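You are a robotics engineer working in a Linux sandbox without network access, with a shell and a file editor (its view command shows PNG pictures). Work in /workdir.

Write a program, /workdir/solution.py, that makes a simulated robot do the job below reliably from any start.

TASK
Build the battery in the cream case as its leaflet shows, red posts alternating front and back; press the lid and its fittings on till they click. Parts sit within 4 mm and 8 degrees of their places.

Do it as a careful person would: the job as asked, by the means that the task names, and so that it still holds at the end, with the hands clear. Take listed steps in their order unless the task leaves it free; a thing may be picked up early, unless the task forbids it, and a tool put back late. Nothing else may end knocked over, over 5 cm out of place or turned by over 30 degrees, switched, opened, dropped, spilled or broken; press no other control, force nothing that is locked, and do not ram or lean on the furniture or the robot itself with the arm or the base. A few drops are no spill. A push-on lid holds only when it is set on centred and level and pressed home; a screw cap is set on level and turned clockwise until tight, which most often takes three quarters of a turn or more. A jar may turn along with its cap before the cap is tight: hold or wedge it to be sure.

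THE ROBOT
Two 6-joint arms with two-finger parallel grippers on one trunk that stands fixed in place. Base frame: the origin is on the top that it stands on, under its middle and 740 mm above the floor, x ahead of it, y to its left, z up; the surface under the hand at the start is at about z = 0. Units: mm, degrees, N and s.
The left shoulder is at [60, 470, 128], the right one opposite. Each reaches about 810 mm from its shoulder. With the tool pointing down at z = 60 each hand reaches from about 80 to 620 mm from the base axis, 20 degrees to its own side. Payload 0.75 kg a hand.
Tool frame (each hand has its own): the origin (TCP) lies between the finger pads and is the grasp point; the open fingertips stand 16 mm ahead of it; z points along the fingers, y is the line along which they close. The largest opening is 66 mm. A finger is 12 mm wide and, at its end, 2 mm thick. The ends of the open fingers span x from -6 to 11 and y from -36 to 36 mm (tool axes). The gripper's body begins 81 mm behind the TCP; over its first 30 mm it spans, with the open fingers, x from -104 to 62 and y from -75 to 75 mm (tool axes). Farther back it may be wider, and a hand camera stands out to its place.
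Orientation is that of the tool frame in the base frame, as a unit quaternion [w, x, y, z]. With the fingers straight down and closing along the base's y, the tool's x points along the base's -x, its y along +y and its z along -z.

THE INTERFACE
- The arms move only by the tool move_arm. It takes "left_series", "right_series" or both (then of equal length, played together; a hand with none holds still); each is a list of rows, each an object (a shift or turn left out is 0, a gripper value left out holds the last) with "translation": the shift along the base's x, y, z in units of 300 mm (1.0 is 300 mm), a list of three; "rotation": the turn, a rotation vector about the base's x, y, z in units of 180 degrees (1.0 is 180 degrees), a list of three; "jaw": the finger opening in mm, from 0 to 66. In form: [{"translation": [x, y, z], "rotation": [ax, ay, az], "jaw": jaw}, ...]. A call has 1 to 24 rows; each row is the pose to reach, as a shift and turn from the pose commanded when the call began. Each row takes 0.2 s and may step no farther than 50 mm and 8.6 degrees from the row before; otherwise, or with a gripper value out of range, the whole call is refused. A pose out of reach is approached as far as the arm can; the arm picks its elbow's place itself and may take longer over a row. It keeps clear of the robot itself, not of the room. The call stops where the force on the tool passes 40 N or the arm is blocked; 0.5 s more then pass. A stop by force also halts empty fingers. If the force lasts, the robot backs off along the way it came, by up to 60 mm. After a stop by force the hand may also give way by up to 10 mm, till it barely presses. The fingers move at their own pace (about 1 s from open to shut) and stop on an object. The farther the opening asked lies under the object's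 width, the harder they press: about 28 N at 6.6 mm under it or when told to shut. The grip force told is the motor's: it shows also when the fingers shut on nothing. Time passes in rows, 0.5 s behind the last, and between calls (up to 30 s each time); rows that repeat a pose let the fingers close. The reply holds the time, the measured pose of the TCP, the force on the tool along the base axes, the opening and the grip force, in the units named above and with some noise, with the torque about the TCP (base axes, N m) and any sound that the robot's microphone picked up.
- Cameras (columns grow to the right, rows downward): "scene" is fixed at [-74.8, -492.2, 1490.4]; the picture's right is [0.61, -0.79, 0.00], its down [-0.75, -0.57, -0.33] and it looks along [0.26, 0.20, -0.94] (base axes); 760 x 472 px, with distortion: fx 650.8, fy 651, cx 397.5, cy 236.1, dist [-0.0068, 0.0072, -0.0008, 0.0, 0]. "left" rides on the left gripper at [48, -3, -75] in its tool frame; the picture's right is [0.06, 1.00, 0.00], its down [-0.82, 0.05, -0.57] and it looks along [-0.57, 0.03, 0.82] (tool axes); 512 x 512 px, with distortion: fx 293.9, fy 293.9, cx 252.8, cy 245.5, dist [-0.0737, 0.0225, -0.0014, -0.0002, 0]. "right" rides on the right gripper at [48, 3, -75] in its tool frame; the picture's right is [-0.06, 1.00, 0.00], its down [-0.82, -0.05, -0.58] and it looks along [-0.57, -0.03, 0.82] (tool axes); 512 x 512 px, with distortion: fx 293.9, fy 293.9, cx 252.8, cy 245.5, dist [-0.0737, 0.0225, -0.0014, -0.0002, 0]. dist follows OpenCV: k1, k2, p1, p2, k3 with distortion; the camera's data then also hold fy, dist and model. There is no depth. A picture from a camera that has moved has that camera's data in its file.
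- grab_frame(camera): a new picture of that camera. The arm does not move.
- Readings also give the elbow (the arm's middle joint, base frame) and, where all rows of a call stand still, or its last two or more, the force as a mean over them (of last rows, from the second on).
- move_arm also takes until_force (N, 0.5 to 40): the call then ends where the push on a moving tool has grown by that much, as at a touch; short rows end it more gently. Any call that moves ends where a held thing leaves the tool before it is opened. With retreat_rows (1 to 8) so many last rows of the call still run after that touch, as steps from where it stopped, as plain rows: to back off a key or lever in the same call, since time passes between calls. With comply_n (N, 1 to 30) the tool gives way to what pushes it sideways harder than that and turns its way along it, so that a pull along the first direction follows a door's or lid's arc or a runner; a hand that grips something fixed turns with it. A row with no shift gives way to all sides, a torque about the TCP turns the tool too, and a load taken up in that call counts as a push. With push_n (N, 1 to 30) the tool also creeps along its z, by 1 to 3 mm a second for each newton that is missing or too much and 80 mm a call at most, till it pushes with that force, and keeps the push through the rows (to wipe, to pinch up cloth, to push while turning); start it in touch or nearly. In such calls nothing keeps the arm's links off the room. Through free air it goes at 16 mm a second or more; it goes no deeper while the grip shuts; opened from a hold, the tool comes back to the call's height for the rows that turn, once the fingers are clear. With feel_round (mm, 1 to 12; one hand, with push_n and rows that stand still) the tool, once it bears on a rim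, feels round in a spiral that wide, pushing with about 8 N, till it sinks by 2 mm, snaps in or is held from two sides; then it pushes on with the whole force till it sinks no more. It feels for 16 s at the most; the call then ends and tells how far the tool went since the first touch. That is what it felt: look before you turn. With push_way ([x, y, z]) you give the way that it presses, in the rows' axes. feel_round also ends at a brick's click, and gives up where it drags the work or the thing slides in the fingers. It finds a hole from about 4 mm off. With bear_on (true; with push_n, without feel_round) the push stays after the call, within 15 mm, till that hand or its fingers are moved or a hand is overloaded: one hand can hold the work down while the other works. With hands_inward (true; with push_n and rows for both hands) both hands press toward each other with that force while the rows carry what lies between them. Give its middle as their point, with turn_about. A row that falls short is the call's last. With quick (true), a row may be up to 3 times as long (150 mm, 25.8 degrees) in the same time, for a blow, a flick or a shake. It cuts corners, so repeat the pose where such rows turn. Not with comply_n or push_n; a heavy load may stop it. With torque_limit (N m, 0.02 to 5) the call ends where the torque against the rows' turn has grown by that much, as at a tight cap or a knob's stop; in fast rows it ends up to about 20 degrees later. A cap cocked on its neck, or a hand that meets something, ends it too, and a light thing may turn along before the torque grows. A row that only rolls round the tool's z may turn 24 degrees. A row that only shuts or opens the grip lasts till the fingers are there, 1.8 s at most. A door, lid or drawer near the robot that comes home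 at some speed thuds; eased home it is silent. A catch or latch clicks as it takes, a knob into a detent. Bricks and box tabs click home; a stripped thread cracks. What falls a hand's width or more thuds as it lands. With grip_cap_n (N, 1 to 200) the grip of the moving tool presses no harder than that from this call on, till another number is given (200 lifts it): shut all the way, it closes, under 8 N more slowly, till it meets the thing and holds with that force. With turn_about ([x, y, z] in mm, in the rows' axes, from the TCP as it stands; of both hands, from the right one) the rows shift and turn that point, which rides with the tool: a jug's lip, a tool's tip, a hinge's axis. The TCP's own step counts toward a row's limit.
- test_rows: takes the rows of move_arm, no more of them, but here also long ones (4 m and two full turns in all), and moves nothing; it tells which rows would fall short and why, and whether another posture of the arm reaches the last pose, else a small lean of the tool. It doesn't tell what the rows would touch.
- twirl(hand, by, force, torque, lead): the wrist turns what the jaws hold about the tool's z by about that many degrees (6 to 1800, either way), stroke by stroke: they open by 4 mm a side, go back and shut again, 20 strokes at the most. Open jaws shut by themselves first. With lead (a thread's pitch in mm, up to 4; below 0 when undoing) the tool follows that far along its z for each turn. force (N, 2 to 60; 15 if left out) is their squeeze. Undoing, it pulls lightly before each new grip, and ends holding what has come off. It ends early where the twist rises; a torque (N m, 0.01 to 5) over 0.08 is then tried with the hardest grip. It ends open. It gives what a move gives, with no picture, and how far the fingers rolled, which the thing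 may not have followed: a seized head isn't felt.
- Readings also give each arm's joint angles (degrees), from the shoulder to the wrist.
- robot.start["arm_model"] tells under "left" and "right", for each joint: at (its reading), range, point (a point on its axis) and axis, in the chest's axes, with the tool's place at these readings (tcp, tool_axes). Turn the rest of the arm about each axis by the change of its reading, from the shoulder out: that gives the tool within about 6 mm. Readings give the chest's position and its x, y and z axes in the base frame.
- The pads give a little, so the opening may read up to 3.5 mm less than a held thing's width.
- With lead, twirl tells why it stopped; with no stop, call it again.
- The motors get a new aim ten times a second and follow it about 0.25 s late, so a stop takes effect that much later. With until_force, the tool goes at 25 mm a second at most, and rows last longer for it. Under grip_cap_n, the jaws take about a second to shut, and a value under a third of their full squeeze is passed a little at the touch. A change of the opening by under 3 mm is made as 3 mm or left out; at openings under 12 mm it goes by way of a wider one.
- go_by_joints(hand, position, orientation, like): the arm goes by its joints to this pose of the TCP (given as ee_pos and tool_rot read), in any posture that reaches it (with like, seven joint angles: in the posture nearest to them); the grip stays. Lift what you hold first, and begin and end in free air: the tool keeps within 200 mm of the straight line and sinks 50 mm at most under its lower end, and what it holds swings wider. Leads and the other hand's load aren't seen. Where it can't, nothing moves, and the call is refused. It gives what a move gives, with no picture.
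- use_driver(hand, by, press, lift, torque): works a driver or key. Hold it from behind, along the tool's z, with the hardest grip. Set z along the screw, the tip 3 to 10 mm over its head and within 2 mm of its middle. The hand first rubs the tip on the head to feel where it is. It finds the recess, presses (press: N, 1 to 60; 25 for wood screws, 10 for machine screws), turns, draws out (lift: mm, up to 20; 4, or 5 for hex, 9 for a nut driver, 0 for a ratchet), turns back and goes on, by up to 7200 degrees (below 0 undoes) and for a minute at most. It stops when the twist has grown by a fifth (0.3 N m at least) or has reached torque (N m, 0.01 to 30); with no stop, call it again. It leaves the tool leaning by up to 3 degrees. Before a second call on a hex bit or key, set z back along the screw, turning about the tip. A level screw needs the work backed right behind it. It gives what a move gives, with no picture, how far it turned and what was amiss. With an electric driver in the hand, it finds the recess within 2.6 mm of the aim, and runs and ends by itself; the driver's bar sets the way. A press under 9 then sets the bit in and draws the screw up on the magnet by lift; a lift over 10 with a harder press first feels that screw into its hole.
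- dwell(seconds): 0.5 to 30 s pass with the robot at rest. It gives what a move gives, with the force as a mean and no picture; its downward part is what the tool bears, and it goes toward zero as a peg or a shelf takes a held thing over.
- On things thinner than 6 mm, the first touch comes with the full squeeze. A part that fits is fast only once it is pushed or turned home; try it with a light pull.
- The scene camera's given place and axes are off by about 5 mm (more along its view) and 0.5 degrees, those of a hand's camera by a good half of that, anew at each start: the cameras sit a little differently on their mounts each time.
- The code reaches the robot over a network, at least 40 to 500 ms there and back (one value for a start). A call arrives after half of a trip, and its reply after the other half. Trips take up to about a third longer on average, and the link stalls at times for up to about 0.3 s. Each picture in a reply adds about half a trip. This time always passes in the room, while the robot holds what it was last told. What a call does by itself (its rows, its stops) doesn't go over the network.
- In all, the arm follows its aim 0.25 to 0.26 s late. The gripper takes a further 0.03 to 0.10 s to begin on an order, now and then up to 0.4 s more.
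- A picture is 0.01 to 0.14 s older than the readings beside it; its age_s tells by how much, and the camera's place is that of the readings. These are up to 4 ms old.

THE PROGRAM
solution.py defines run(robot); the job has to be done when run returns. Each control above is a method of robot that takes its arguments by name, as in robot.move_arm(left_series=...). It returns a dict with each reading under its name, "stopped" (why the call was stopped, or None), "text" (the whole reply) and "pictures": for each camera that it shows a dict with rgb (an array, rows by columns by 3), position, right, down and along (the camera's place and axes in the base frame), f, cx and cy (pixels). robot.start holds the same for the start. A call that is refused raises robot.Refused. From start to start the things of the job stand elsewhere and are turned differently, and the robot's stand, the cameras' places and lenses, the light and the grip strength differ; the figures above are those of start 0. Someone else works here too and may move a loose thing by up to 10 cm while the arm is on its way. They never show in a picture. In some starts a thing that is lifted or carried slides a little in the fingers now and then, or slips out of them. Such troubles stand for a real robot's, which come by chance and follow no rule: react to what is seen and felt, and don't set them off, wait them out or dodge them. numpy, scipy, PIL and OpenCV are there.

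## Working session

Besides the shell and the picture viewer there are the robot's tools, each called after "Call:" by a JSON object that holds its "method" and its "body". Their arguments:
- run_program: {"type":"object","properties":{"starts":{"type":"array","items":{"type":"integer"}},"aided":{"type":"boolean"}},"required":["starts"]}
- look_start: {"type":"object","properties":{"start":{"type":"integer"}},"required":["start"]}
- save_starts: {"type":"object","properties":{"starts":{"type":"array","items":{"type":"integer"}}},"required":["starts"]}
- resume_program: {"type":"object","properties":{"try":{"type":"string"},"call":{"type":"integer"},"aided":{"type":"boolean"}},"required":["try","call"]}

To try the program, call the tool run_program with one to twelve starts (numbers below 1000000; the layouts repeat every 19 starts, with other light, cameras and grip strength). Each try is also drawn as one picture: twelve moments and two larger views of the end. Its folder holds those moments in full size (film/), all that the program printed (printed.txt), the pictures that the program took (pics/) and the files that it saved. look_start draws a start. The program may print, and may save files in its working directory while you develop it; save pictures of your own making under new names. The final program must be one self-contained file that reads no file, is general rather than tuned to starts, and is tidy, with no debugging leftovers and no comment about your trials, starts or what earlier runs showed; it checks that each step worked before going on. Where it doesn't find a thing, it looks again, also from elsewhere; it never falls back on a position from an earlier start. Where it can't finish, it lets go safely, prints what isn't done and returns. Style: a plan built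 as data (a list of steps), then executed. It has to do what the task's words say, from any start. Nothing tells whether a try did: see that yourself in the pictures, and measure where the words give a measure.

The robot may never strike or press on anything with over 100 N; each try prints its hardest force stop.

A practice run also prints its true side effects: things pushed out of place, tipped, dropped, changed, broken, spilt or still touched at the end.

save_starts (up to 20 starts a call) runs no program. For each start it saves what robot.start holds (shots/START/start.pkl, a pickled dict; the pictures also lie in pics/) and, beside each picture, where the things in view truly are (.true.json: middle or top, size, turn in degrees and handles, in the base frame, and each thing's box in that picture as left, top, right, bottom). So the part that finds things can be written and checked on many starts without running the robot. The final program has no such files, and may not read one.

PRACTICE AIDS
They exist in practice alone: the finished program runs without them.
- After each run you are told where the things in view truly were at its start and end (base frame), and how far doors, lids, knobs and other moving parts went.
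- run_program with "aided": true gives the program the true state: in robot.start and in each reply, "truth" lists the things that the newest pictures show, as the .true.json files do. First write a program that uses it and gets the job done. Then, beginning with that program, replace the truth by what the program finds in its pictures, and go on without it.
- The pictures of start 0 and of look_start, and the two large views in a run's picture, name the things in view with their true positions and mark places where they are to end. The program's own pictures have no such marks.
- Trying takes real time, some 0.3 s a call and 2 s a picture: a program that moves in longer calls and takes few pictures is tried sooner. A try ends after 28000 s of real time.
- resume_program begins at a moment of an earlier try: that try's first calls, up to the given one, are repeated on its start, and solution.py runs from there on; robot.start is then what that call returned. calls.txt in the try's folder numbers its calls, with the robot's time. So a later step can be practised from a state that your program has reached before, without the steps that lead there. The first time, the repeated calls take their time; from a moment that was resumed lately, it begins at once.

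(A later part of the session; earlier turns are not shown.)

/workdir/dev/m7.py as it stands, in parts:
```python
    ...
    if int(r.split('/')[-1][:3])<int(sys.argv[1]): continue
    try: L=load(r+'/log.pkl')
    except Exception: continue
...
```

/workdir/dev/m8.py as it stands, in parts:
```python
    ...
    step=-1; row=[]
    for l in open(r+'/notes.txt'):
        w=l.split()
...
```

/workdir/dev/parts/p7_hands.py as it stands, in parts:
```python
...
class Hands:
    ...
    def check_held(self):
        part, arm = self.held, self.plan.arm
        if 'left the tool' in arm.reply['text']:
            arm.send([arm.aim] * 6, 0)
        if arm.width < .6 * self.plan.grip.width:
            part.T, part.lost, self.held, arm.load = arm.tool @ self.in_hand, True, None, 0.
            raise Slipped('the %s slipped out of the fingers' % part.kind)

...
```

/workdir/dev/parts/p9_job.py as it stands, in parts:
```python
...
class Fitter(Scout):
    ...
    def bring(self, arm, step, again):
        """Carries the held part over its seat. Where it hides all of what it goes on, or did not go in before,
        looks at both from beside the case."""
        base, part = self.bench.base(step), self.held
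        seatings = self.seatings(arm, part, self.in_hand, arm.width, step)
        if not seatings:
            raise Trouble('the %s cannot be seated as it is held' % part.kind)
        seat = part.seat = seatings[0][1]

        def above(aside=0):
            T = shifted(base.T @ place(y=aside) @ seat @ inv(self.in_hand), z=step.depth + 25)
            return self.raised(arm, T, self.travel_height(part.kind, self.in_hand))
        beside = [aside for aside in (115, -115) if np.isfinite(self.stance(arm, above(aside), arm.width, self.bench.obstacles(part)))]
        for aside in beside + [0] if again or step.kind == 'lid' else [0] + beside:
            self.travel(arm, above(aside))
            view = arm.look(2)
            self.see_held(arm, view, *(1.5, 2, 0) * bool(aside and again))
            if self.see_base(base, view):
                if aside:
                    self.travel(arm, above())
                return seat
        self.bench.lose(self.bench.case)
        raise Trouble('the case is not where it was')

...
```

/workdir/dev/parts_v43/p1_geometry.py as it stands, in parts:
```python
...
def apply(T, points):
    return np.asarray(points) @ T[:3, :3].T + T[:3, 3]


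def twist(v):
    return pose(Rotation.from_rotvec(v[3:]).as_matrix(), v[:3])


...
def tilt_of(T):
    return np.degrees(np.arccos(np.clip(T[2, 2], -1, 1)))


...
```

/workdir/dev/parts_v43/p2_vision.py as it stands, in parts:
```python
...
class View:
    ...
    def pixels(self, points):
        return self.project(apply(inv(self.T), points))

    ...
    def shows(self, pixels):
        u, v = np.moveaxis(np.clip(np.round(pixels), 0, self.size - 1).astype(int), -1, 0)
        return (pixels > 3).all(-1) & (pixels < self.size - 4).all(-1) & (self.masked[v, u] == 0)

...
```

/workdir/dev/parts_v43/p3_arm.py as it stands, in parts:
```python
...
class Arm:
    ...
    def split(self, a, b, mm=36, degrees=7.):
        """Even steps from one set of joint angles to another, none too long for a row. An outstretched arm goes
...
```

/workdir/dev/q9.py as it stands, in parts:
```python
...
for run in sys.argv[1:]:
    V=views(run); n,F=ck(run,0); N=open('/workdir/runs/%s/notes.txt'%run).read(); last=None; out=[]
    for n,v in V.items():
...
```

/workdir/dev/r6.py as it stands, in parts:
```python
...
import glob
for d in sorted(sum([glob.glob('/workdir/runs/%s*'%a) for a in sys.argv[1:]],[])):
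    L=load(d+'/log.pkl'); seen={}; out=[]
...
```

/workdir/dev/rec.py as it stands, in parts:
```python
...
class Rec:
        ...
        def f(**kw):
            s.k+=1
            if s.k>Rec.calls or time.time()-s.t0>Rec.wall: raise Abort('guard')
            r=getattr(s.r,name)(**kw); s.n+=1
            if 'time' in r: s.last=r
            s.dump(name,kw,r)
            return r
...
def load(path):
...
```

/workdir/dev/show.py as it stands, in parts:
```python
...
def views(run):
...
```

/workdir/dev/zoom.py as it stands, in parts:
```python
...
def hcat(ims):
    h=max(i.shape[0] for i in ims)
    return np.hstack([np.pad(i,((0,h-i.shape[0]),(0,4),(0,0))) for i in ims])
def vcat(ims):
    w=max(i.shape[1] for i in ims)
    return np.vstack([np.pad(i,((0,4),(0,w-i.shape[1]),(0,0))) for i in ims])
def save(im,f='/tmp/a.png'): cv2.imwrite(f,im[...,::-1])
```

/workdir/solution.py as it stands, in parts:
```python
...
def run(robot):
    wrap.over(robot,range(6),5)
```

Call:
{"method": "run_program", "body": {"starts": [0,1,2,3,5,8,9,10,12,14], "aided": true}}

```text
start 0: the program ran to its end; ended at 2137 s after 1288 calls; force stops 0; side effects: none; picture: runs/044_start0/film.png
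truly, at the start (base frame, mm): empty battery case middle [275.0, -175.0, 46.0], turned 134.0 degrees; plate pack middle [135.0, 11.0, 52.0], turned 5.0 degrees; plate pack middle [123.0, -147.0, 52.0], turned -129.0 degrees; plate pack middle [478.0, 116.0, 52.0], turned -80.0 degrees; plate pack middle [389.0, 160.0, 52.0], turned 165.0 degrees; plate pack middle [188.0, 138.0, 52.0], turned 1.0 degrees; plate pack middle [480.0, -10.0, 52.0], turned -16.0 degrees; cell link middle [95.0, -219.0, 5.0], turned 26.0 degrees; cell link middle [418.0, -360.0, 5.0], turned -117.0 degrees; cell link middle [312.0, -440.0, 5.0], turned 144.0 degrees; cell link middle [221.0, -627.0, 5.0], turned -164.0 degrees; cell link middle [321.0, -568.0, 5.0], turned -22.0 degrees; terminal pillar middle [529.0, -457.0, 20.0], turned 108.0 degrees; terminal pillar middle [239.0, -439.0, 20.0], turned 45.0 degrees; blue battery lid middle [436.0, -189.0, 20.0], turned -85.0 degrees; yellow vent strip middle [241.0, -344.0, 10.0], turned 80.0 degrees
truly, at the end (base frame, mm): empty battery case middle [304.0, -158.0, 46.0], turned 123.0 degrees; plate pack middle [342.0, -217.0, 57.0], turned 123.0 degrees; plate pack middle [327.0, -193.0, 57.0], turned -58.0 degrees; plate pack middle [281.0, -122.0, 57.0], turned 123.0 degrees; plate pack middle [297.0, -145.0, 57.0], turned -57.0 degrees; plate pack middle [311.0, -171.0, 57.0], turned 122.0 degrees; plate pack middle [266.0, -98.0, 57.0], turned -58.0 degrees; cell link middle [90.0, -206.0, 5.0], turned 20.0 degrees; cell link middle [422.0, -358.0, 5.0], turned -117.0 degrees; cell link middle [312.0, -440.0, 5.0], turned 144.0 degrees; cell link middle [221.0, -627.0, 5.0], turned -164.0 degrees; cell link middle [321.0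, -568.0, 5.0], turned -22.0 degrees; terminal pillar middle [529.0, -457.0, 20.0], turned 108.0 degrees; terminal pillar middle [239.0, -439.0, 20.0], turned 45.0 degrees; blue battery lid middle [436.0, -189.0, 20.0], turned -85.0 degrees; yellow vent strip middle [239.0, -345.0, 10.0], turned 88.0 degrees
Stopped: enough. Not done: link from cell 1 to 2, link from cell 3 to 4, link from cell 5 to 6, link from cell 2 to 3, link from cell 4 to 5, pillar on cell 1, pillar on cell 6, lid, charge eye, vent strip at the + end, vent strip at the - end, red cap, black cap.

start 1: the program ran to its end; ended at 2018 s after 1216 calls; force stops 0; side effects: nb pack0 was dropped, not set down; nb pack2 was dropped, not set down; nb pack5 was dropped, not set down; nb pack3 was dropped, not set down; picture: runs/044_start1/film.png
truly, at the start (base frame, mm): empty battery case middle [303.0, -93.0, 46.0], turned -88.0 degrees; plate pack middle [269.0, 170.0, 60.0], turned -87.0 degrees; plate pack middle [477.0, 60.0, 52.0], turned 176.0 degrees; plate pack middle [131.0, -44.0, 52.0], turned -66.0 degrees; plate pack middle [194.0, 285.0, 52.0], turned 21.0 degrees; plate pack middle [98.0, 188.0, 52.0], turned -84.0 degrees; plate pack middle [66.0, 80.0, 52.0], turned -119.0 degrees; cell link middle [406.0, -257.0, 5.0], turned 60.0 degrees; cell link middle [539.0, -408.0, 5.0], turned 94.0 degrees; cell link middle [235.0, -404.0, 5.0], turned 83.0 degrees; cell link middle [338.0, -435.0, 5.0], turned 134.0 degrees; cell link middle [333.0, -356.0, 5.0], turned -28.0 degrees; terminal pillar middle [54.0, -198.0, 20.0], turned -62.0 degrees; terminal pillar middle [281.0, -514.0, 20.0], turned -72.0 degrees; blue battery lid middle [435.0, -103.0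, 20.0], turned -82.0 degrees; yellow vent strip middle [20.0, -282.0, 10.0], turned -38.0 degrees
truly, at the end (base frame, mm): empty battery case middle [311.0, -91.0, 46.0], turned -90.0 degrees; plate pack middle [311.0, -105.0, 57.0], turned 89.0 degrees; plate pack middle [311.0, -133.0, 57.0], turned -90.0 degrees; plate pack middle [310.0, -21.0, 57.0], turned -89.0 degrees; plate pack middle [312.0, -160.0, 57.0], turned 90.0 degrees; plate pack middle [312.0, -77.0, 57.0], turned -90.0 degrees; plate pack middle [311.0, -48.0, 57.0], turned 90.0 degrees; cell link middle [406.0, -257.0, 5.0], turned 60.0 degrees; cell link middle [539.0, -408.0, 5.0], turned 94.0 degrees; cell link middle [235.0, -404.0, 5.0], turned 83.0 degrees; cell link middle [338.0, -435.0, 5.0], turned 134.0 degrees; cell link middle [333.0, -356.0, 5.0], turned -28.0 degrees; terminal pillar middle [54.0, -198.0, 20.0], turned -62.0 degrees; terminal pillar middle [281.0, -514.0, 20.0], turned -72.0 degrees; blue battery lid middle [435.0, -103.0, 20.0], turned -82.0 degrees; yellow vent strip middle [20.0, -282.0, 10.0], turned -38.0 degrees
Stopped: enough. Not done: link from cell 1 to 2, link from cell 3 to 4, link from cell 5 to 6, link from cell 2 to 3, link from cell 4 to 5, pillar on cell 1, pillar on cell 6, lid, charge eye, vent strip at the + end, vent strip at the - end, red cap, black cap.

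start 2: the program ran to its end; ended at 1624 s after 1081 calls; force stops 1, the hardest at 44 N; side effects: none; picture: runs/044_start2/film.png
truly, at the start (base frame, mm): empty battery case middle [273.0, -79.0, 46.0], turned 137.0 degrees; plate pack middle [132.0, 77.0, 52.0], turned 139.0 degrees; plate pack middle [272.0, 255.0, 52.0], turned 140.0 degrees; plate pack middle [54.0, 158.0, 52.0], turned -177.0 degrees; plate pack middle [467.0, 61.0, 52.0], turned -29.0 degrees; plate pack middle [481.0, 200.0, 52.0], turned 144.0 degrees; plate pack middle [371.0, 60.0, 60.0], turned -90.0 degrees; cell link middle [372.0, -487.0, 5.0], turned -91.0 degrees; cell link middle [298.0, -352.0, 5.0], turned 45.0 degrees; cell link middle [466.0, -336.0, 5.0], turned 139.0 degrees; cell link middle [367.0, -302.0, 5.0], turned -3.0 degrees; cell link middle [169.0, -278.0, 5.0], turned -91.0 degrees; terminal pillar middle [252.0, -292.0, 20.0], turned -137.0 degrees; terminal pillar middle [368.0, -248.0, 20.0], turned 94.0 degrees; blue battery lid middle [445.0, -119.0, 20.0], turned -90.0 degrees; yellow vent strip middle [303.0, -226.0, 10.0], turned -172.0 degrees
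truly, at the end (base frame, mm): empty battery case middle [283.0, -54.0, 46.0], turned 142.0 degrees; plate pack middle [337.0, -98.0, 57.0], turned 142.0 degrees; plate pack middle [228.0, -11.0, 57.0], turned -38.0 degrees; plate pack middle [294.0, -63.0, 57.0], turned 142.0 degrees; plate pack middle [249.0, -29.0, 57.0], turned 141.0 degrees; plate pack middle [315.0, -80.0, 57.0], turned -38.0 degrees; plate pack middle [272.0, -46.0, 57.0], turned -38.0 degrees; cell link middle [372.0, -487.0, 5.0], turned -91.0 degrees; cell link middle [298.0, -352.0, 5.0], turned 45.0 degrees; cell link middle [466.0, -336.0, 5.0], turned 139.0 degrees; cell link middle [367.0, -302.0, 5.0], turned -3.0 degrees; cell link middle [169.0, -278.0, 5.0], turned -91.0 degrees; terminal pillar middle [252.0, -292.0, 20.0], turned -137.0 degrees; terminal pillar middle [368.0, -248.0, 20.0], turned 94.0 degrees; blue battery lid middle [445.0, -119.0, 20.0], turned -90.0 degrees; yellow vent strip middle [346.0, -156.0, 10.0], turned -168.0 degrees
Stopped: enough. Not done: link from cell 1 to 2, link from cell 3 to 4, link from cell 5 to 6, link from cell 2 to 3, link from cell 4 to 5, pillar on cell 1, pillar on cell 6, lid, charge eye, vent strip at the + end, vent strip at the - end, red cap, black cap.

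start 3: the program ran to its end; ended at 3363 s after 1957 calls; force stops 0; side effects: nb pack3 on the floor; picture: runs/044_start3/film.png
truly, at the start (base frame, mm): empty battery case middle [274.0, -94.0, 46.0], turned -93.0 degrees; plate pack middle [432.0, 68.0, 52.0], turned 17.0 degrees; plate pack middle [430.0, 234.0, 52.0], turned -12.0 degrees; plate pack middle [184.0, -23.0, 52.0], turned 164.0 degrees; plate pack middle [547.0, 139.0, 52.0], turned 82.0 degrees; plate pack middle [326.0, 130.0, 60.0], turned -89.0 degrees; plate pack middle [360.0, -49.0, 52.0], turned 179.0 degrees; cell link middle [64.0, -68.0, 5.0], turned -59.0 degrees; cell link middle [316.0, -238.0, 5.0], turned 172.0 degrees; cell link middle [130.0, -254.0, 5.0], turned -152.0 degrees; cell link middle [75.0, -341.0, 5.0], turned -97.0 degrees; cell link middle [352.0, -297.0, 5.0], turned -95.0 degrees; terminal pillar middle [357.0, -501.0, 20.0], turned 63.0 degrees; terminal pillar middle [250.0, -357.0, 20.0], turned 167.0 degrees; blue battery lid middle [433.0, -110.0, 20.0], turned -90.0 degrees; yellow vent strip middle [464.0, -412.0, 10.0], turned -28.0 degrees
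truly, at the end (base frame, mm): empty battery case middle [277.0, -92.0, 46.0], turned -94.0 degrees; plate pack middle [58.0, -76.0, 12.0], turned -156.0 degrees; plate pack middle [274.0, -134.0, 57.0], turned -94.0 degrees; plate pack middle [143.0, 123.0, 22.0], turned -165.0 degrees; plate pack middle [-452.0, -491.0, -728.0], turned -2.0 degrees; plate pack middle [277.0, -77.0, 57.0], turned -94.0 degrees; plate pack middle [281.0, -23.0, 57.0], turned -94.0 degrees; cell link middle [165.0, -103.0, 5.0], turned -136.0 degrees; cell link middle [316.0, -238.0, 5.0], turned 172.0 degrees; cell link middle [130.0, -254.0, 5.0], turned -152.0 degrees; cell link middle [75.0, -341.0, 5.0], turned -97.0 degrees; cell link middle [352.0, -297.0, 5.0], turned -95.0 degrees; terminal pillar middle [357.0, -501.0, 20.0], turned 63.0 degrees; terminal pillar middle [250.0, -357.0, 20.0], turned 167.0 degrees; blue battery lid middle [433.0, -110.0, 20.0], turned -90.0 degrees; yellow vent strip middle [464.0, -412.0, 10.0], turned -28.0 degrees
^^^^^^^^^^^^^^^^^^^^^^^
  File "/workdir/dev/parts/p2_vision.py", line 198, in <genexpr>
    colours = cv2.GaussianBlur(sum(sample(view.rgb, grid + k * along) for k in (-1, 0, 1)) / 3, (7, 1), 1.2)
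                                   ~~~~~~^^^^^^^^^^^^^^^^^^^^^^^^^^^^
  File "/workdir/dev/parts/p2_vision.py", line 158, in sample
    found = cv2.remap(image, grid[..., 0], grid[..., 1], cv2.INTER_LINEAR, borderMode=cv2.BORDER_REPLICATE)
  File "/workdir/dev/wrap.py", line 7, in boom
    def boom(*a): raise Exception('cpu guard')
                  ^^^^^^^^^^^^^^^^^^^^^^^^^^^^
Exception: cpu guard

start 5: the program ran to its end; ended at 1904 s after 1180 calls; force stops 0; side effects: nb pack4 was dropped, not set down; nb pack1 was dropped, not set down; nb pack3 was dropped, not set down; picture: runs/044_start5/film.png
truly, at the start (base frame, mm): empty battery case middle [211.0, -153.0, 46.0], turned 172.0 degrees; plate pack middle [178.0, 197.0, 56.0], turned 92.0 degrees; plate pack middle [265.0, 122.0, 60.0], turned -90.0 degrees; plate pack middle [482.0, 125.0, 52.0], turned 150.0 degrees; plate pack middle [165.0, 119.0, 52.0], turned -152.0 degrees; plate pack middle [90.0, -47.0, 52.0], turned 4.0 degrees; plate pack middle [283.0, -24.0, 52.0], turned -159.0 degrees; cell link middle [418.0, -361.0, 5.0], turned 108.0 degrees; cell link middle [292.0, -323.0, 5.0], turned -134.0 degrees; cell link middle [121.0, -301.0, 5.0], turned 47.0 degrees; cell link middle [202.0, -302.0, 5.0], turned -174.0 degrees; cell link middle [180.0, -364.0, 5.0], turned 75.0 degrees; terminal pillar middle [362.0, -350.0, 20.0], turned 138.0 degrees; terminal pillar middle [415.0, -275.0, 20.0], turned 83.0 degrees; blue battery lid middle [382.0, -99.0, 20.0], turned -93.0 degrees; yellow vent strip middle [480.0, -258.0, 10.0], turned -89.0 degrees
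truly, at the end (base frame, mm): empty battery case middle [195.0, -194.0, 46.0], turned -172.0 degrees; plate pack middle [153.0, -199.0, 57.0], turned -172.0 degrees; plate pack middle [154.0, -122.0, 37.0], turned -68.0 degrees; plate pack middle [235.0, -187.0, 57.0], turned 8.0 degrees; plate pack middle [59.0, -96.0, 12.0], turned 124.0 degrees; plate pack middle [345.0, 28.0, 23.0], turned 92.0 degrees; plate pack middle [209.0, -192.0, 57.0], turned -173.0 degrees; cell link middle [418.0, -361.0, 5.0], turned 108.0 degrees; cell link middle [292.0, -323.0, 5.0], turned -134.0 degrees; cell link middle [121.0, -301.0, 5.0], turned 47.0 degrees; cell link middle [202.0, -302.0, 5.0], turned -174.0 degrees; cell link middle [180.0, -364.0, 5.0], turned 75.0 degrees; terminal pillar middle [362.0, -350.0, 20.0], turned 138.0 degrees; terminal pillar middle [415.0, -275.0, 20.0], turned 83.0 degrees; blue battery lid middle [440.0, -92.0, 20.0], turned -110.0 degrees; yellow vent strip middle [480.0, -258.0, 10.0], turned -89.0 degrees
Stopped: no pack can be gripped where it lies. Not done: pack in cell 4, pack in cell 6, link from cell 1 to 2, link from cell 3 to 4, link from cell 5 to 6, link from cell 2 to 3, link from cell 4 to 5, pillar on cell 1, pillar on cell 6, lid, charge eye, vent strip at the + end, vent strip at the - end, red cap, black cap.

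start 8: the program ran to its end; ended at 2359 s after 1483 calls; force stops 0; side effects: nb vent0 on the floor; picture: runs/044_start8/film.png
truly, at the start (base frame, mm): empty battery case middle [276.0, -132.0, 46.0], turned -92.0 degrees; plate pack middle [136.0, 219.0, 52.0], turned -20.0 degrees; plate pack middle [494.0, 175.0, 52.0], turned -24.0 degrees; plate pack middle [101.0, -78.0, 52.0], turned 19.0 degrees; plate pack middle [371.0, 184.0, 60.0], turned -90.0 degrees; plate pack middle [481.0, 80.0, 52.0], turned 170.0 degrees; plate pack middle [371.0, 60.0, 60.0], turned -90.0 degrees; cell link middle [381.0, -231.0, 5.0], turned 177.0 degrees; cell link middle [371.0, -402.0, 5.0], turned 113.0 degrees; cell link middle [489.0, -362.0, 5.0], turned -26.0 degrees; cell link middle [289.0, -481.0, 5.0], turned -88.0 degrees; cell link middle [189.0, -57.0, 5.0], turned -41.0 degrees; terminal pillar middle [110.0, -160.0, 20.0], turned -180.0 degrees; terminal pillar middle [242.0, 3.0, 20.0], turned -21.0 degrees; blue battery lid middle [456.0, -85.0, 20.0], turned -92.0 degrees; yellow vent strip middle [22.0, -269.0, 10.0], turned -159.0 degrees
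truly, at the end (base frame, mm): empty battery case middle [277.0, -133.0, 46.0], turned -90.0 degrees; plate pack middle [277.0, -118.0, 57.0], turned -90.0 degrees; plate pack middle [277.0, -174.0, 57.0], turned -90.0 degrees; plate pack middle [277.0, -62.0, 57.0], turned -90.0 degrees; plate pack middle [52.0, -246.0, 29.0], turned 131.0 degrees; plate pack middle [282.0, 198.0, 32.0], turned -21.0 degrees; plate pack middle [41.0, -158.0, 19.0], turned -19.0 degrees; cell link middle [381.0, -231.0, 5.0], turned 177.0 degrees; cell link middle [371.0, -402.0, 5.0], turned 113.0 degrees; cell link middle [289.0, -481.0, 5.0], turned -88.0 degrees; cell link middle [189.0, -57.0, 5.0], turned -41.0 degrees; terminal pillar middle [-18.0, -172.0, 8.0], turned -72.0 degrees; terminal pillar middle [204.0, 24.0, 8.0], turned -137.0 degrees; blue battery lid middle [456.0, -85.0, 20.0], turned -92.0 degrees; yellow vent strip middle [-435.0, -469.0, -730.0], turned 16.0 degrees; yellow vent strip middle [301.0, -387.0, 10.0], turned -100.0 degrees
rts/p2_vision.py", line 262, in search
    steps.append(np.where(hues.any(1), (inward * hues).sum(2) - .3 * askew, np.linalg.norm(inward, axis=2) - askew).clip(0))
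                                       ~~~~~~~~~~~~~~~~~~~^^^
    return umr_sum(a, axis, dtype, out, keepdims, initial, where)
  File "/workdir/dev/wrap.py", line 7, in boom
    def boom(*a): raise Exception('cpu guard')
                  ^^^^^^^^^^^^^^^^^^^^^^^^^^^^
Exception: cpu guard

start 9: the program ran to its end; ended at 3550 s after 2201 calls; force stops 0; side effects: none; picture: runs/044_start9/film.png
truly, at the start (base frame, mm): empty battery case middle [273.0, -110.0, 46.0], turned -90.0 degrees; plate pack middle [106.0, 186.0, 52.0], turned -139.0 degrees; plate pack middle [181.0, 112.0, 56.0], turned 102.0 degrees; plate pack middle [232.0, 242.0, 52.0], turned -80.0 degrees; plate pack middle [396.0, 249.0, 56.0], turned -179.0 degrees; plate pack middle [453.0, 170.0, 52.0], turned -174.0 degrees; plate pack middle [175.0, -56.0, 52.0], turned -47.0 degrees; cell link middle [371.0, -309.0, 5.0], turned -118.0 degrees; cell link middle [259.0, -420.0, 5.0], turned -89.0 degrees; cell link middle [449.0, -393.0, 5.0], turned 8.0 degrees; cell link middle [231.0, -516.0, 5.0], turned 41.0 degrees; terminal pillar middle [449.0, -327.0, 20.0], turned 87.0 degrees; terminal pillar middle [200.0, -351.0, 20.0], turned 155.0 degrees; blue battery lid middle [411.0, -115.0, 20.0], turned 85.0 degrees; yellow vent strip middle [283.0, -267.0, 10.0], turned -136.0 degrees; yellow vent strip middle [156.0, -266.0, 10.0], turned -97.0 degrees
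truly, at the end (base frame, mm): empty battery case middle [297.0, -107.0, 46.0], turned -79.0 degrees; plate pack middle [300.0, -119.0, 57.0], turned 101.0 degrees; plate pack middle [285.0, -37.0, 57.0], turned -79.0 degrees; plate pack middle [294.0, -93.0, 57.0], turned -80.0 degrees; plate pack middle [306.0, -149.0, 57.0], turned -79.0 degrees; plate pack middle [111.0, -317.0, 21.0], turned 37.0 degrees; plate pack middle [290.0, -65.0, 57.0], turned 100.0 degrees; cell link middle [259.0, -420.0, 5.0], turned -89.0 degrees; cell link middle [467.0, -406.0, 5.0], turned 42.0 degrees; cell link middle [231.0, -516.0, 5.0], turned 41.0 degrees; terminal pillar middle [449.0, -327.0, 20.0], turned 87.0 degrees; terminal pillar middle [200.0, -351.0, 20.0], turned 155.0 degrees; blue battery lid middle [411.0, -114.0, 20.0], turned 85.0 degrees; yellow vent strip middle [181.0, -305.0, 9.0], turned -56.0 degrees; yellow vent strip middle [69.0, -334.0, 9.0], turned -53.0 degrees; green charge eye middle [458.0, -295.0, 9.0], turned 59.0 degrees
ar))]
                                              ~~~~~~~~~~^^^^^^^^^^^^^^^^^^^^^^^^^^^^^^^^^^^
  File "/workdir/dev/parts/p8_scout.py", line 31, in looks
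    yield arm.look()
          ~~~~~~~~^^
  File "/workdir/dev/wrap.py", line 12, in look2
    v=look(self,margin); F=S.get('F')
  File "/workdir/dev/parts/p3_arm.py", line 207, in look
    reply = self.robot.grab_frame(camera=self.hand)
  File "/workdir/dev/rec.py", line 21, in f
    if s.k>Rec.calls or time.time()-s.t0>Rec.wall: raise Abort('guard')
                                                   ^^^^^^^^^^^^^^^^^^^^
rec.Abort: guard

start 10: the program ran to its end; ended at 2531 s after 1786 calls; force stops 1, the hardest at 41 N; side effects: none; picture: runs/044_start10/film.png
truly, at the start (base frame, mm): empty battery case middle [273.0, -110.0, 46.0], turned -90.0 degrees; plate pack middle [164.0, 249.0, 52.0], turned -96.0 degrees; plate pack middle [113.0, 180.0, 52.0], turned -159.0 degrees; plate pack middle [118.0, -257.0, 52.0], turned 111.0 degrees; plate pack middle [423.0, 256.0, 52.0], turned 107.0 degrees; plate pack middle [168.0, -53.0, 52.0], turned -93.0 degrees; plate pack middle [520.0, 169.0, 52.0], turned -108.0 degrees; cell link middle [213.0, -239.0, 5.0], turned -17.0 degrees; cell link middle [336.0, -401.0, 5.0], turned -152.0 degrees; cell link middle [475.0, -392.0, 5.0], turned 168.0 degrees; cell link middle [251.0, -301.0, 5.0], turned -158.0 degrees; cell link middle [351.0, -136.0, 5.0], turned -151.0 degrees; terminal pillar middle [403.0, -383.0, 20.0], turned 82.0 degrees; terminal pillar middle [155.0, -194.0, 20.0], turned -65.0 degrees; blue battery lid middle [439.0, -96.0, 20.0], turned -92.0 degrees; yellow vent strip middle [431.0, -289.0, 10.0], turned 87.0 degrees
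truly, at the end (base frame, mm): empty battery case middle [280.0, -101.0, 46.0], turned -90.0 degrees; plate pack middle [279.0, -88.0, 57.0], turned -90.0 degrees; plate pack middle [219.0, -270.0, 22.0], turned 97.0 degrees; plate pack middle [280.0, -116.0, 57.0], turned 90.0 degrees; plate pack middle [280.0, -60.0, 57.0], turned 90.0 degrees; plate pack middle [280.0, -31.0, 57.0], turned -90.0 degrees; plate pack middle [281.0, -143.0, 57.0], turned -90.0 degrees; cell link middle [219.0, -278.0, 5.0], turned 30.0 degrees; cell link middle [336.0, -401.0, 5.0], turned -152.0 degrees; cell link middle [475.0, -392.0, 5.0], turned 168.0 degrees; cell link middle [251.0, -301.0, 5.0], turned -158.0 degrees; cell link middle [351.0, -136.0, 5.0], turned -151.0 degrees; terminal pillar middle [403.0, -383.0, 20.0], turned 82.0 degrees; terminal pillar middle [109.0, -182.0, 8.0], turned 115.0 degrees; blue battery lid middle [439.0, -96.0, 20.0], turned -92.0 degrees; yellow vent strip middle [431.0, -289.0, 10.0], turned 87.0 degrees
 start = search(views[-4:], shape, guess, doubt, others, seed=seed)
  File "/workdir/dev/parts/p2_vision.py", line 261, in search
    askew = np.linalg.norm(dv * normals[:, :1] - du * normals[:, 1:], axis=2)
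    def _norm_dispatcher(x, ord=None, axis=None, keepdims=None):
    
  File "/workdir/dev/wrap.py", line 7, in boom
    def boom(*a): raise Exception('cpu guard')
                  ^^^^^^^^^^^^^^^^^^^^^^^^^^^^
Exception: cpu guard

start 12: the program ran to its end; ended at 1999 s after 1495 calls; force stops 0; side effects: none; picture: runs/044_start12/film.png
truly, at the start (base frame, mm): empty battery case middle [263.0, -86.0, 46.0], turned -87.0 degrees; plate pack middle [130.0, 113.0, 52.0], turned -44.0 degrees; plate pack middle [265.0, 122.0, 60.0], turned -90.0 degrees; plate pack middle [146.0, 230.0, 52.0], turned -101.0 degrees; plate pack middle [482.0, 209.0, 52.0], turned -17.0 degrees; plate pack middle [472.0, 97.0, 52.0], turned 159.0 degrees; plate pack middle [139.0, -34.0, 52.0], turned -8.0 degrees; cell link middle [111.0, -217.0, 5.0], turned -113.0 degrees; cell link middle [243.0, -244.0, 5.0], turned -122.0 degrees; cell link middle [388.0, -340.0, 5.0], turned -61.0 degrees; cell link middle [349.0, -220.0, 5.0], turned -174.0 degrees; cell link middle [251.0, -382.0, 5.0], turned -113.0 degrees; terminal pillar middle [162.0, -241.0, 20.0], turned -125.0 degrees; terminal pillar middle [469.0, -376.0, 20.0], turned 151.0 degrees; blue battery lid middle [444.0, -205.0, 20.0], turned 83.0 degrees; yellow vent strip middle [117.0, -329.0, 10.0], turned 11.0 degrees
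truly, at the end (base frame, mm): empty battery case middle [263.0, -78.0, 46.0], turned -86.0 degrees; plate pack middle [263.0, -63.0, 57.0], turned -86.0 degrees; plate pack middle [87.0, -32.0, 25.0], turned -105.0 degrees; plate pack middle [105.0, 33.0, 12.0], turned 151.0 degrees; plate pack middle [260.0, -35.0, 57.0], turned 94.0 degrees; plate pack middle [267.0, -119.0, 57.0], turned -86.0 degrees; plate pack middle [258.0, -7.0, 57.0], turned -86.0 degrees; cell link middle [111.0, -217.0, 5.0], turned -113.0 degrees; cell link middle [243.0, -244.0, 5.0], turned -122.0 degrees; cell link middle [388.0, -340.0, 5.0], turned -61.0 degrees; cell link middle [349.0, -220.0, 5.0], turned -174.0 degrees; cell link middle [251.0, -382.0, 5.0], turned -113.0 degrees; terminal pillar middle [162.0, -241.0, 20.0], turned -125.0 degrees; terminal pillar middle [469.0, -376.0, 20.0], turned 151.0 degrees; blue battery lid middle [444.0, -205.0, 20.0], turned 83.0 degrees; yellow vent strip middle [117.0, -329.0, 10.0], turned 11.0 degrees
Stopped: no pack can be gripped where it lies. Not done: pack in cell 4, pack in cell 6, link from cell 1 to 2, link from cell 3 to 4, link from cell 5 to 6, link from cell 2 to 3, link from cell 4 to 5, pillar on cell 1, pillar on cell 6, lid, charge eye, vent strip at the + end, vent strip at the - end, red cap, black cap.

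start 14: the program ran to its end; ended at 2740 s after 1951 calls; force stops 0; side effects: nb pack2 on the floor; nb pack2 was dropped, not set down; nb pack4 was dropped, not set down; nb pack5 was dropped, not set down; picture: runs/044_start14/film.png
truly, at the start (base frame, mm): empty battery case middle [257.0, -99.0, 46.0], turned -93.0 degrees; plate pack middle [282.0, 201.0, 60.0], turned -88.0 degrees; plate pack middle [172.0, 82.0, 52.0], turned 95.0 degrees; plate pack middle [101.0, -72.0, 52.0], turned 121.0 degrees; plate pack middle [159.0, 272.0, 52.0], turned 175.0 degrees; plate pack middle [124.0, 172.0, 52.0], turned 166.0 degrees; plate pack middle [434.0, 11.0, 52.0], turned -86.0 degrees; cell link middle [363.0, -438.0, 5.0], turned -72.0 degrees; cell link middle [439.0, -251.0, 5.0], turned -56.0 degrees; cell link middle [248.0, -454.0, 5.0], turned -48.0 degrees; cell link middle [455.0, -393.0, 5.0], turned -134.0 degrees; cell link middle [370.0, -286.0, 5.0], turned -88.0 degrees; terminal pillar middle [352.0, -104.0, 20.0], turned -125.0 degrees; terminal pillar middle [221.0, -393.0, 20.0], turned -169.0 degrees; blue battery lid middle [433.0, -110.0, 20.0], turned -90.0 degrees; yellow vent strip middle [106.0, -174.0, 10.0], turned 163.0 degrees
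truly, at the end (base frame, mm): empty battery case middle [287.0, -111.0, 46.0], turned -97.0 degrees; plate pack middle [291.0, -69.0, 57.0], turned 83.0 degrees; plate pack middle [296.0, -42.0, 57.0], turned -97.0 degrees; plate pack middle [283.0, -153.0, 57.0], turned -97.0 degrees; plate pack middle [286.0, -125.0, 57.0], turned 83.0 degrees; plate pack middle [289.0, -97.0, 57.0], turned -96.0 degrees; cell link middle [363.0, -438.0, 5.0], turned -72.0 degrees; cell link middle [439.0, -251.0, 5.0], turned -56.0 degrees; cell link middle [248.0, -454.0, 5.0], turned -48.0 degrees; cell link middle [455.0, -393.0, 5.0], turned -134.0 degrees; cell link middle [370.0, -286.0, 5.0], turned -88.0 degrees; terminal pillar middle [339.0, -193.0, 8.0], turned 7.0 degrees; terminal pillar middle [221.0, -393.0, 20.0], turned -169.0 degrees; blue battery lid middle [479.0, -110.0, 20.0], turned -93.0 degrees; yellow vent strip middle [106.0, -174.0, 10.0], turned 163.0 degrees; yellow vent strip middle [233.0, -296.0, 10.0], turned 98.0 degrees
Stopped: no pack is to be found. Not done: pack in cell 6, link from cell 1 to 2, link from cell 3 to 4, link from cell 5 to 6, link from cell 2 to 3, link from cell 4 to 5, pillar on cell 1, pillar on cell 6, lid, charge eye, vent strip at the + end, vent strip at the - end, red cap, black cap.
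```

```bash
cd /workdir/dev; cat > m9.py <<'E'
"""m9.py RUNNO: drops, outcomes and troubles in brief"""
from rec import load
import glob,sys,numpy as np,re
for r in sorted(glob.glob('/workdir/runs/%s*'%sys.argv[1])):
    L=load(r+'/log.pkl'); print('\n==',r.split('/')[-1],end=''); off=None
    for l in open(r+'/notes.txt'):
        w=l.split()
        if len(w)<3 or not w[0].isdigit(): continue
        if off is None: off=int(w[0]) if w[2]=='STEP' else 0
        if w[2]=='STEP': step=w[3]
        if w[2]=='DROP':
            x=L[min(int(w[0])+5-off,len(L)-1)][2]; T=[t for t in x.get('truth') or [] if w[3] in t['name'] and (t['tilt']>4 or t['centre'][2]>{'pack':62,'link':99,'pillar':114}.get(w[3],60))]
            print('\n',step,w[0],w[3],[tuple(map(int,(*t['centre'],t['tilt']))) for t in T],end=' ')
        if w[2]=='TROUBLE': print(w[0]+':'+' '.join(w[-4:]).replace('out of the fingers','slip').replace('not where it was','gone').replace('gripped where it lies','nogrip').replace('is to be found','nofind'),end=', ')
        if w[2] in('relay','tow','push') and len(sys.argv)>2: print(w[0]+':'+w[2][0],end=' ')
print()
E
python3 m9.py 044 v
```

```text
== 044_start0
 0 140 pack [(90, -319, 28, 70)] 144:slip, 293:slip, 335:r 
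 1 373 pack [(90, -319, 28, 70), (226, -220, 37, 90)] 406:slip, 440:r 499:r 
 2 542 pack [(90, -319, 28, 70), (145, -117, 37, 90), (226, -220, 37, 90)] 546:slip, 583:r 643:r 
 3 681 pack [(90, -319, 28, 70), (350, -291, 12, 90), (226, -220, 37, 90)] 691:slip, 780:t 805:r 812:way of the fingers, 824:r 886:t 906:r 915:way of the fingers, 916:r 
 4 956 pack [(383, -410, 16, 98), (226, -220, 37, 90)] 960:slip, 993:r 1051:p 1067:p 1069:gone, 1101:t 1122:r 
 5 1163 pack [(160, -32, 12, 90)] 1173:slip, 1218:r 
== 044_start1
 0 139 pack [] 143:slip, 206:r 
 1 247 pack [(180, 133, 12, 90)] 251:slip, 284:r 336:r 
 2 372 pack [(190, -70, 12, 90), (180, 133, 12, 90)] 376:slip, 410:r 473:r 
 3 510 pack [(190, -70, 12, 90), (89, 7, 12, 90), (180, 133, 12, 90)] 514:slip, 542:r 631:t 659:r 
 4 702 pack [(207, -19, 16, 90), (89, 7, 12, 90)] 712:slip, 748:p 764:r 776:gone, 792:r 926:t 950:r 
 5 997 pack [(224, -216, 12, 90)] 1001:slip, 1134:t 1152:r 
== 044_start10
 0 145 pack [(121, -82, 37, 90)] 149:slip, 181:r 238:r 
 1 277 pack [(127, 172, 12, 90), (121, -82, 37, 90)] 314:slip, 345:r 400:r 
 2 437 pack [(127, 172, 12, 90), (121, -82, 37, 90), (281, -148, 104, 91)] 447:slip, 480:r 529:gone, 591:r 
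 3 635 pack [(127, 172, 12, 90), (121, -82, 37, 90), (142, 43, 12, 90)] 661:slip, 691:r 726:r 738:slip, 772:slip, 1002:t 1028:r 1042:slip, 1271:r 1317:slip, 1386:r 
 4 1429 pack [(192, -243, 37, 90), (120, -82, 37, 90)] 1433:slip, 1464:r 1469:way of the fingers, 1472:p 1488:r 1491:gone, 1522:r 1527:way of the fingers, 1539:r 1605:p 1620:r 1623:gone, 1658:r 1665:hand has met something, 1667:r 1672:gone, 1711:r 
 5 1748 pack [(219, -270, 22, 90)] 1752:slip, 
== 044_start12
 0 142 pack [] 146:slip, 213:r 
 1 254 pack [(223, -41, 144, 0)] 264:slip, 337:r 
 2 381 pack [(72, -122, 12, 90)] 386:slip, 416:r 472:r 
 3 514 pack [(72, -122, 12, 90), (108, 4, 12, 90)] 522:slip, 554:r 659:t 680:gone, 884:nofind, 1183:nogrip, 1492:nogrip, 
== 044_start14
 0 144 pack [(-393, -15, -728, 90)] 148:slip, 180:r 229:gone, 291:r 
 1 326 pack [(-393, -15, -728, 90)] 330:slip, 398:r 
 2 441 pack [(-393, -15, -728, 90), (191, -83, 37, 90)] 446:slip, 476:r 546:r 
 3 591 pack [(-393, -15, -728, 90), (378, -6, 12, 90)] 603:slip, 637:p 654:gone, 683:r 687:gone, 915:r 971:p 985:r 1025:r 
 4 1058 pack [(-393, -15, -728, 90)] 1062:slip, 1323:nofind, 1635:nofind, 1948:nofind, 
== 044_start2
 0 139 pack [(260, -59, 104, 90)] 143:slip, 174:r 223:gone, 281:r 
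 1 324 pack [(154, 61, 12, 90)] 328:slip, 358:r 421:r 
 2 463 pack [(207, -46, 144, 0), (154, 61, 12, 90)] 473:slip, 534:r 
 3 571 pack [(257, -189, 12, 90), (154, 61, 12, 90)] 575:slip, 610:r 669:t 673:way of the fingers, 712:t 739:r 
 4 784 pack [(257, -189, 12, 90), (143, 57, 12, 90)] 788:slip, 831:r 888:gone, 947:r 
 5 988 pack [(203, -179, 37, 90)] 992:slip, 1025:r 
== 044_start3
 0 142 pack [(142, 118, 22, 90)] 150:slip, 209:r 
 1 245 pack [(57, -67, 34, 90), (142, 118, 22, 90)] 255:slip, 489:r 547:r 
 2 589 pack [(55, -69, 32, 90), (142, 118, 22, 90), (-452, -491, -728, 90)] 593:slip, 864:r 921:r 936:mm on the pack, 1186:r 1203:mm on the pack, 1438:r 1453:mm on the pack, 1691:r 1706:mm on the pack, 
== 044_start5
 0 147 pack [(178, 197, 56, 7)] 151:slip, 
 1 234 pack [(178, 197, 56, 7), (342, 24, 26, 102)] 238:slip, 291:gone, 347:r 
 2 391 pack [(178, 197, 56, 7), (59, -96, 12, 90), (342, 24, 26, 102)] 395:slip, 428:r 459:r 
 3 536 pack [(154, -122, 37, 90), (59, -96, 12, 90), (342, 24, 26, 102)] 546:slip, 581:r 642:r 660:slip, 681:r 695:mm on the pack, 824:nogrip, 956:nogrip, 1177:nogrip, 
== 044_start8
 0 146 pack [(251, -127, 104, 90)] 156:slip, 191:r 246:r 
 1 288 pack [(70, -188, 20, 90)] 292:slip, 523:r 543:slip, 789:r 846:r 
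 2 889 pack [(52, -246, 29, 68), (363, 71, 32, 90), (41, -158, 19, 90)] 894:slip, 1137:r 1191:r 
 3 1239 pack [(52, -246, 29, 68), (282, 198, 32, 90), (41, -158, 19, 90)] 1249:slip, 
== 044_start9
 0 140 pack [(181, 112, 56, 7), (396, 249, 56, 7), (260, -79, 104, 90)] 148:slip, 176:r 203:way of the pack, 204:slip, 214:r 271:r 
 1 309 pack [(134, -84, 37, 90), (396, 249, 56, 7), (510, -454, 12, 90)] 341:slip, 375:r 440:r 
 2 487 pack [(134, -84, 37, 90), (396, 249, 56, 7), (98, -322, 23, 103), (510, -454, 12, 90)] 492:slip, 721:r 778:r 
 3 826 pack [(134, -84, 37, 90), (111, -317, 21, 100), (389, -358, 13, 88)] 830:slip, 1050:r 1134:r 1161:p 1180:r 1183:gone, 1412:r 
 4 1455 pack [(353, -364, 12, 90), (111, -317, 21, 100)] 1465:slip, 1724:r 1767:slip, 2042:nogrip, 
```

```bash
cd /workdir/dev; cat > n1.py <<'E'
"""n1.py RUN a b x y z [RUN a b x y z ...]: the two nearest pictures of a point, and the finds near it"""
from show import *
A=sys.argv[1:]; ims=[]; N=int(os.environ.get('N',2)); R=int(os.environ.get('R',110)); k=float(os.environ.get('K',1.5))
for run,a,b,*p in [A[i:i+6] for i in range(0,len(A),6)]:
    V=views(run); p=np.array(p,float); a,b=int(a),int(b)
    c=sorted((np.linalg.norm(v.T[:3,3]-p),n) for n,v in V.items() if a<=n<=b and v.shows(v.pixels(p+np.array([(0,0,0),(25,0,0),(-25,0,0),(0,25,0),(0,-25,0)]))).all() and apply(inv(v.T),p)[2]>0)
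    print(run,'views',[int(d) for d,n in c][:12])
    for d,n in c[:N]:
        v=V[n]; u=v.pixels(p).clip(R,511-R).astype(int); im=np.ascontiguousarray(cv2.resize(np.array(v.rgb[u[1]-R:u[1]+R,u[0]-R:u[0]+R]),None,fx=k,fy=k,interpolation=cv2.INTER_CUBIC)); cv2.putText(im,run[-2:]+':'+str(n),(5,20),0,.6,(255,255,0),2); ims.append(im)
    F=[]
    for l in open('/workdir/runs/%s/notes.txt'%run):
        w=l.replace('[',' ').replace(']',' ').split()
        if len(w)>3 and w[2]=='find' and a<=int(w[0])<=b:
            t=np.array(w[-6:],float); kd=' '.join(w[3:-8]); T=twist(np.r_[t[:3],np.radians(t[3:])]); m=apply(T,KINDS[kd].middle)
            if np.linalg.norm(m-p)<25: F.append((w[0],kd,float(w[-8]),float(w[-7]),m.round().astype(int).tolist(),round(tilt_of(T))))
    print('  ',sorted(F,key=lambda f:-f[3])[:4])
per=int(os.environ.get('PER',4)); save(vcat([hcat(ims[i:i+per]) for i in range(0,len(ims),per)]))
E
python3 n1.py 044_start3 150 209 142 118 22 044_start3 255 489 57 -67 34 044_start8 292 523 70 -188 20 044_start9 492 721 98 -322 23 044_start10 1752 1790 219 -270 22 044_start12 680 884 87 -32 25
```

```text
044_start3 views [407, 410, 423, 531]
   [('178', 'pack', 0.65, 0.54, [142, 124, 18], 85), ('178', 'pack', 0.64, 0.53, [141, 126, 17], 85), ('178', 'pack', 0.56, 0.53, [143, 118, 17], 80), ('178', 'pack', 0.56, 0.53, [142, 124, 18], 84)]
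044_start3 views [294, 305, 318, 326, 347, 348, 351, 353, 354, 377, 378, 379]
   [('291', 'pack', 0.49, 0.41, [58, -72, 29], 81), ('291', 'pack', 0.51, 0.4, [66, -70, 32], 58), ('391', 'pack', 0.54, 0.38, [51, -53, 27], 92), ('291', 'pack', 0.48, 0.36, [53, -71, 15], 87)]
044_start8 views [290, 300, 305, 307, 307, 308, 311, 312, 334, 338, 353, 353]
   [('325', 'pack', 0.61, 0.57, [67, -191, 19], 89), ('325', 'pack', 0.61, 0.56, [68, -191, 19], 88), ('325', 'pack', 0.49, 0.56, [68, -191, 19], 88), ('325', 'pack', 0.51, 0.29, [65, -210, 19], 82)]
044_start9 views [290, 301, 303, 313, 314, 316, 319, 336, 393, 416, 435, 622]
   [('622', 'pack', 0.62, 0.51, [107, -314, 22], 100), ('622', 'pack', 0.7, 0.49, [107, -314, 22], 99), ('525', 'pack', 0.51, 0.4, [96, -320, 16], 91), ('622', 'pack', 0.46, 0.34, [109, -313, 26], 92)]
044_start10 views [289, 295, 308, 340, 359]
   [('1785', 'pack', 0.67, 0.65, [217, -275, 22], 90), ('1785', 'pack', 0.63, 0.65, [218, -275, 22], 90), ('1785', 'pack', 0.57, 0.65, [218, -275, 22], 90), ('1785', 'pack', 0.61, 0.61, [217, -276, 21], 90)]
044_start12 views [267, 301, 310, 324, 330, 335, 338, 352, 356, 361, 371, 374]
   [('786', 'pack', 0.54, 0.46, [90, -33, 15], 95), ('687', 'pack', 0.46, 0.44, [90, -38, 23], 76), ('884', 'pack', 0.55, 0.39, [88, -35, 13], 91), ('884', 'pack', 0.5, 0.38, [89, -25, 24], 97)]
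```

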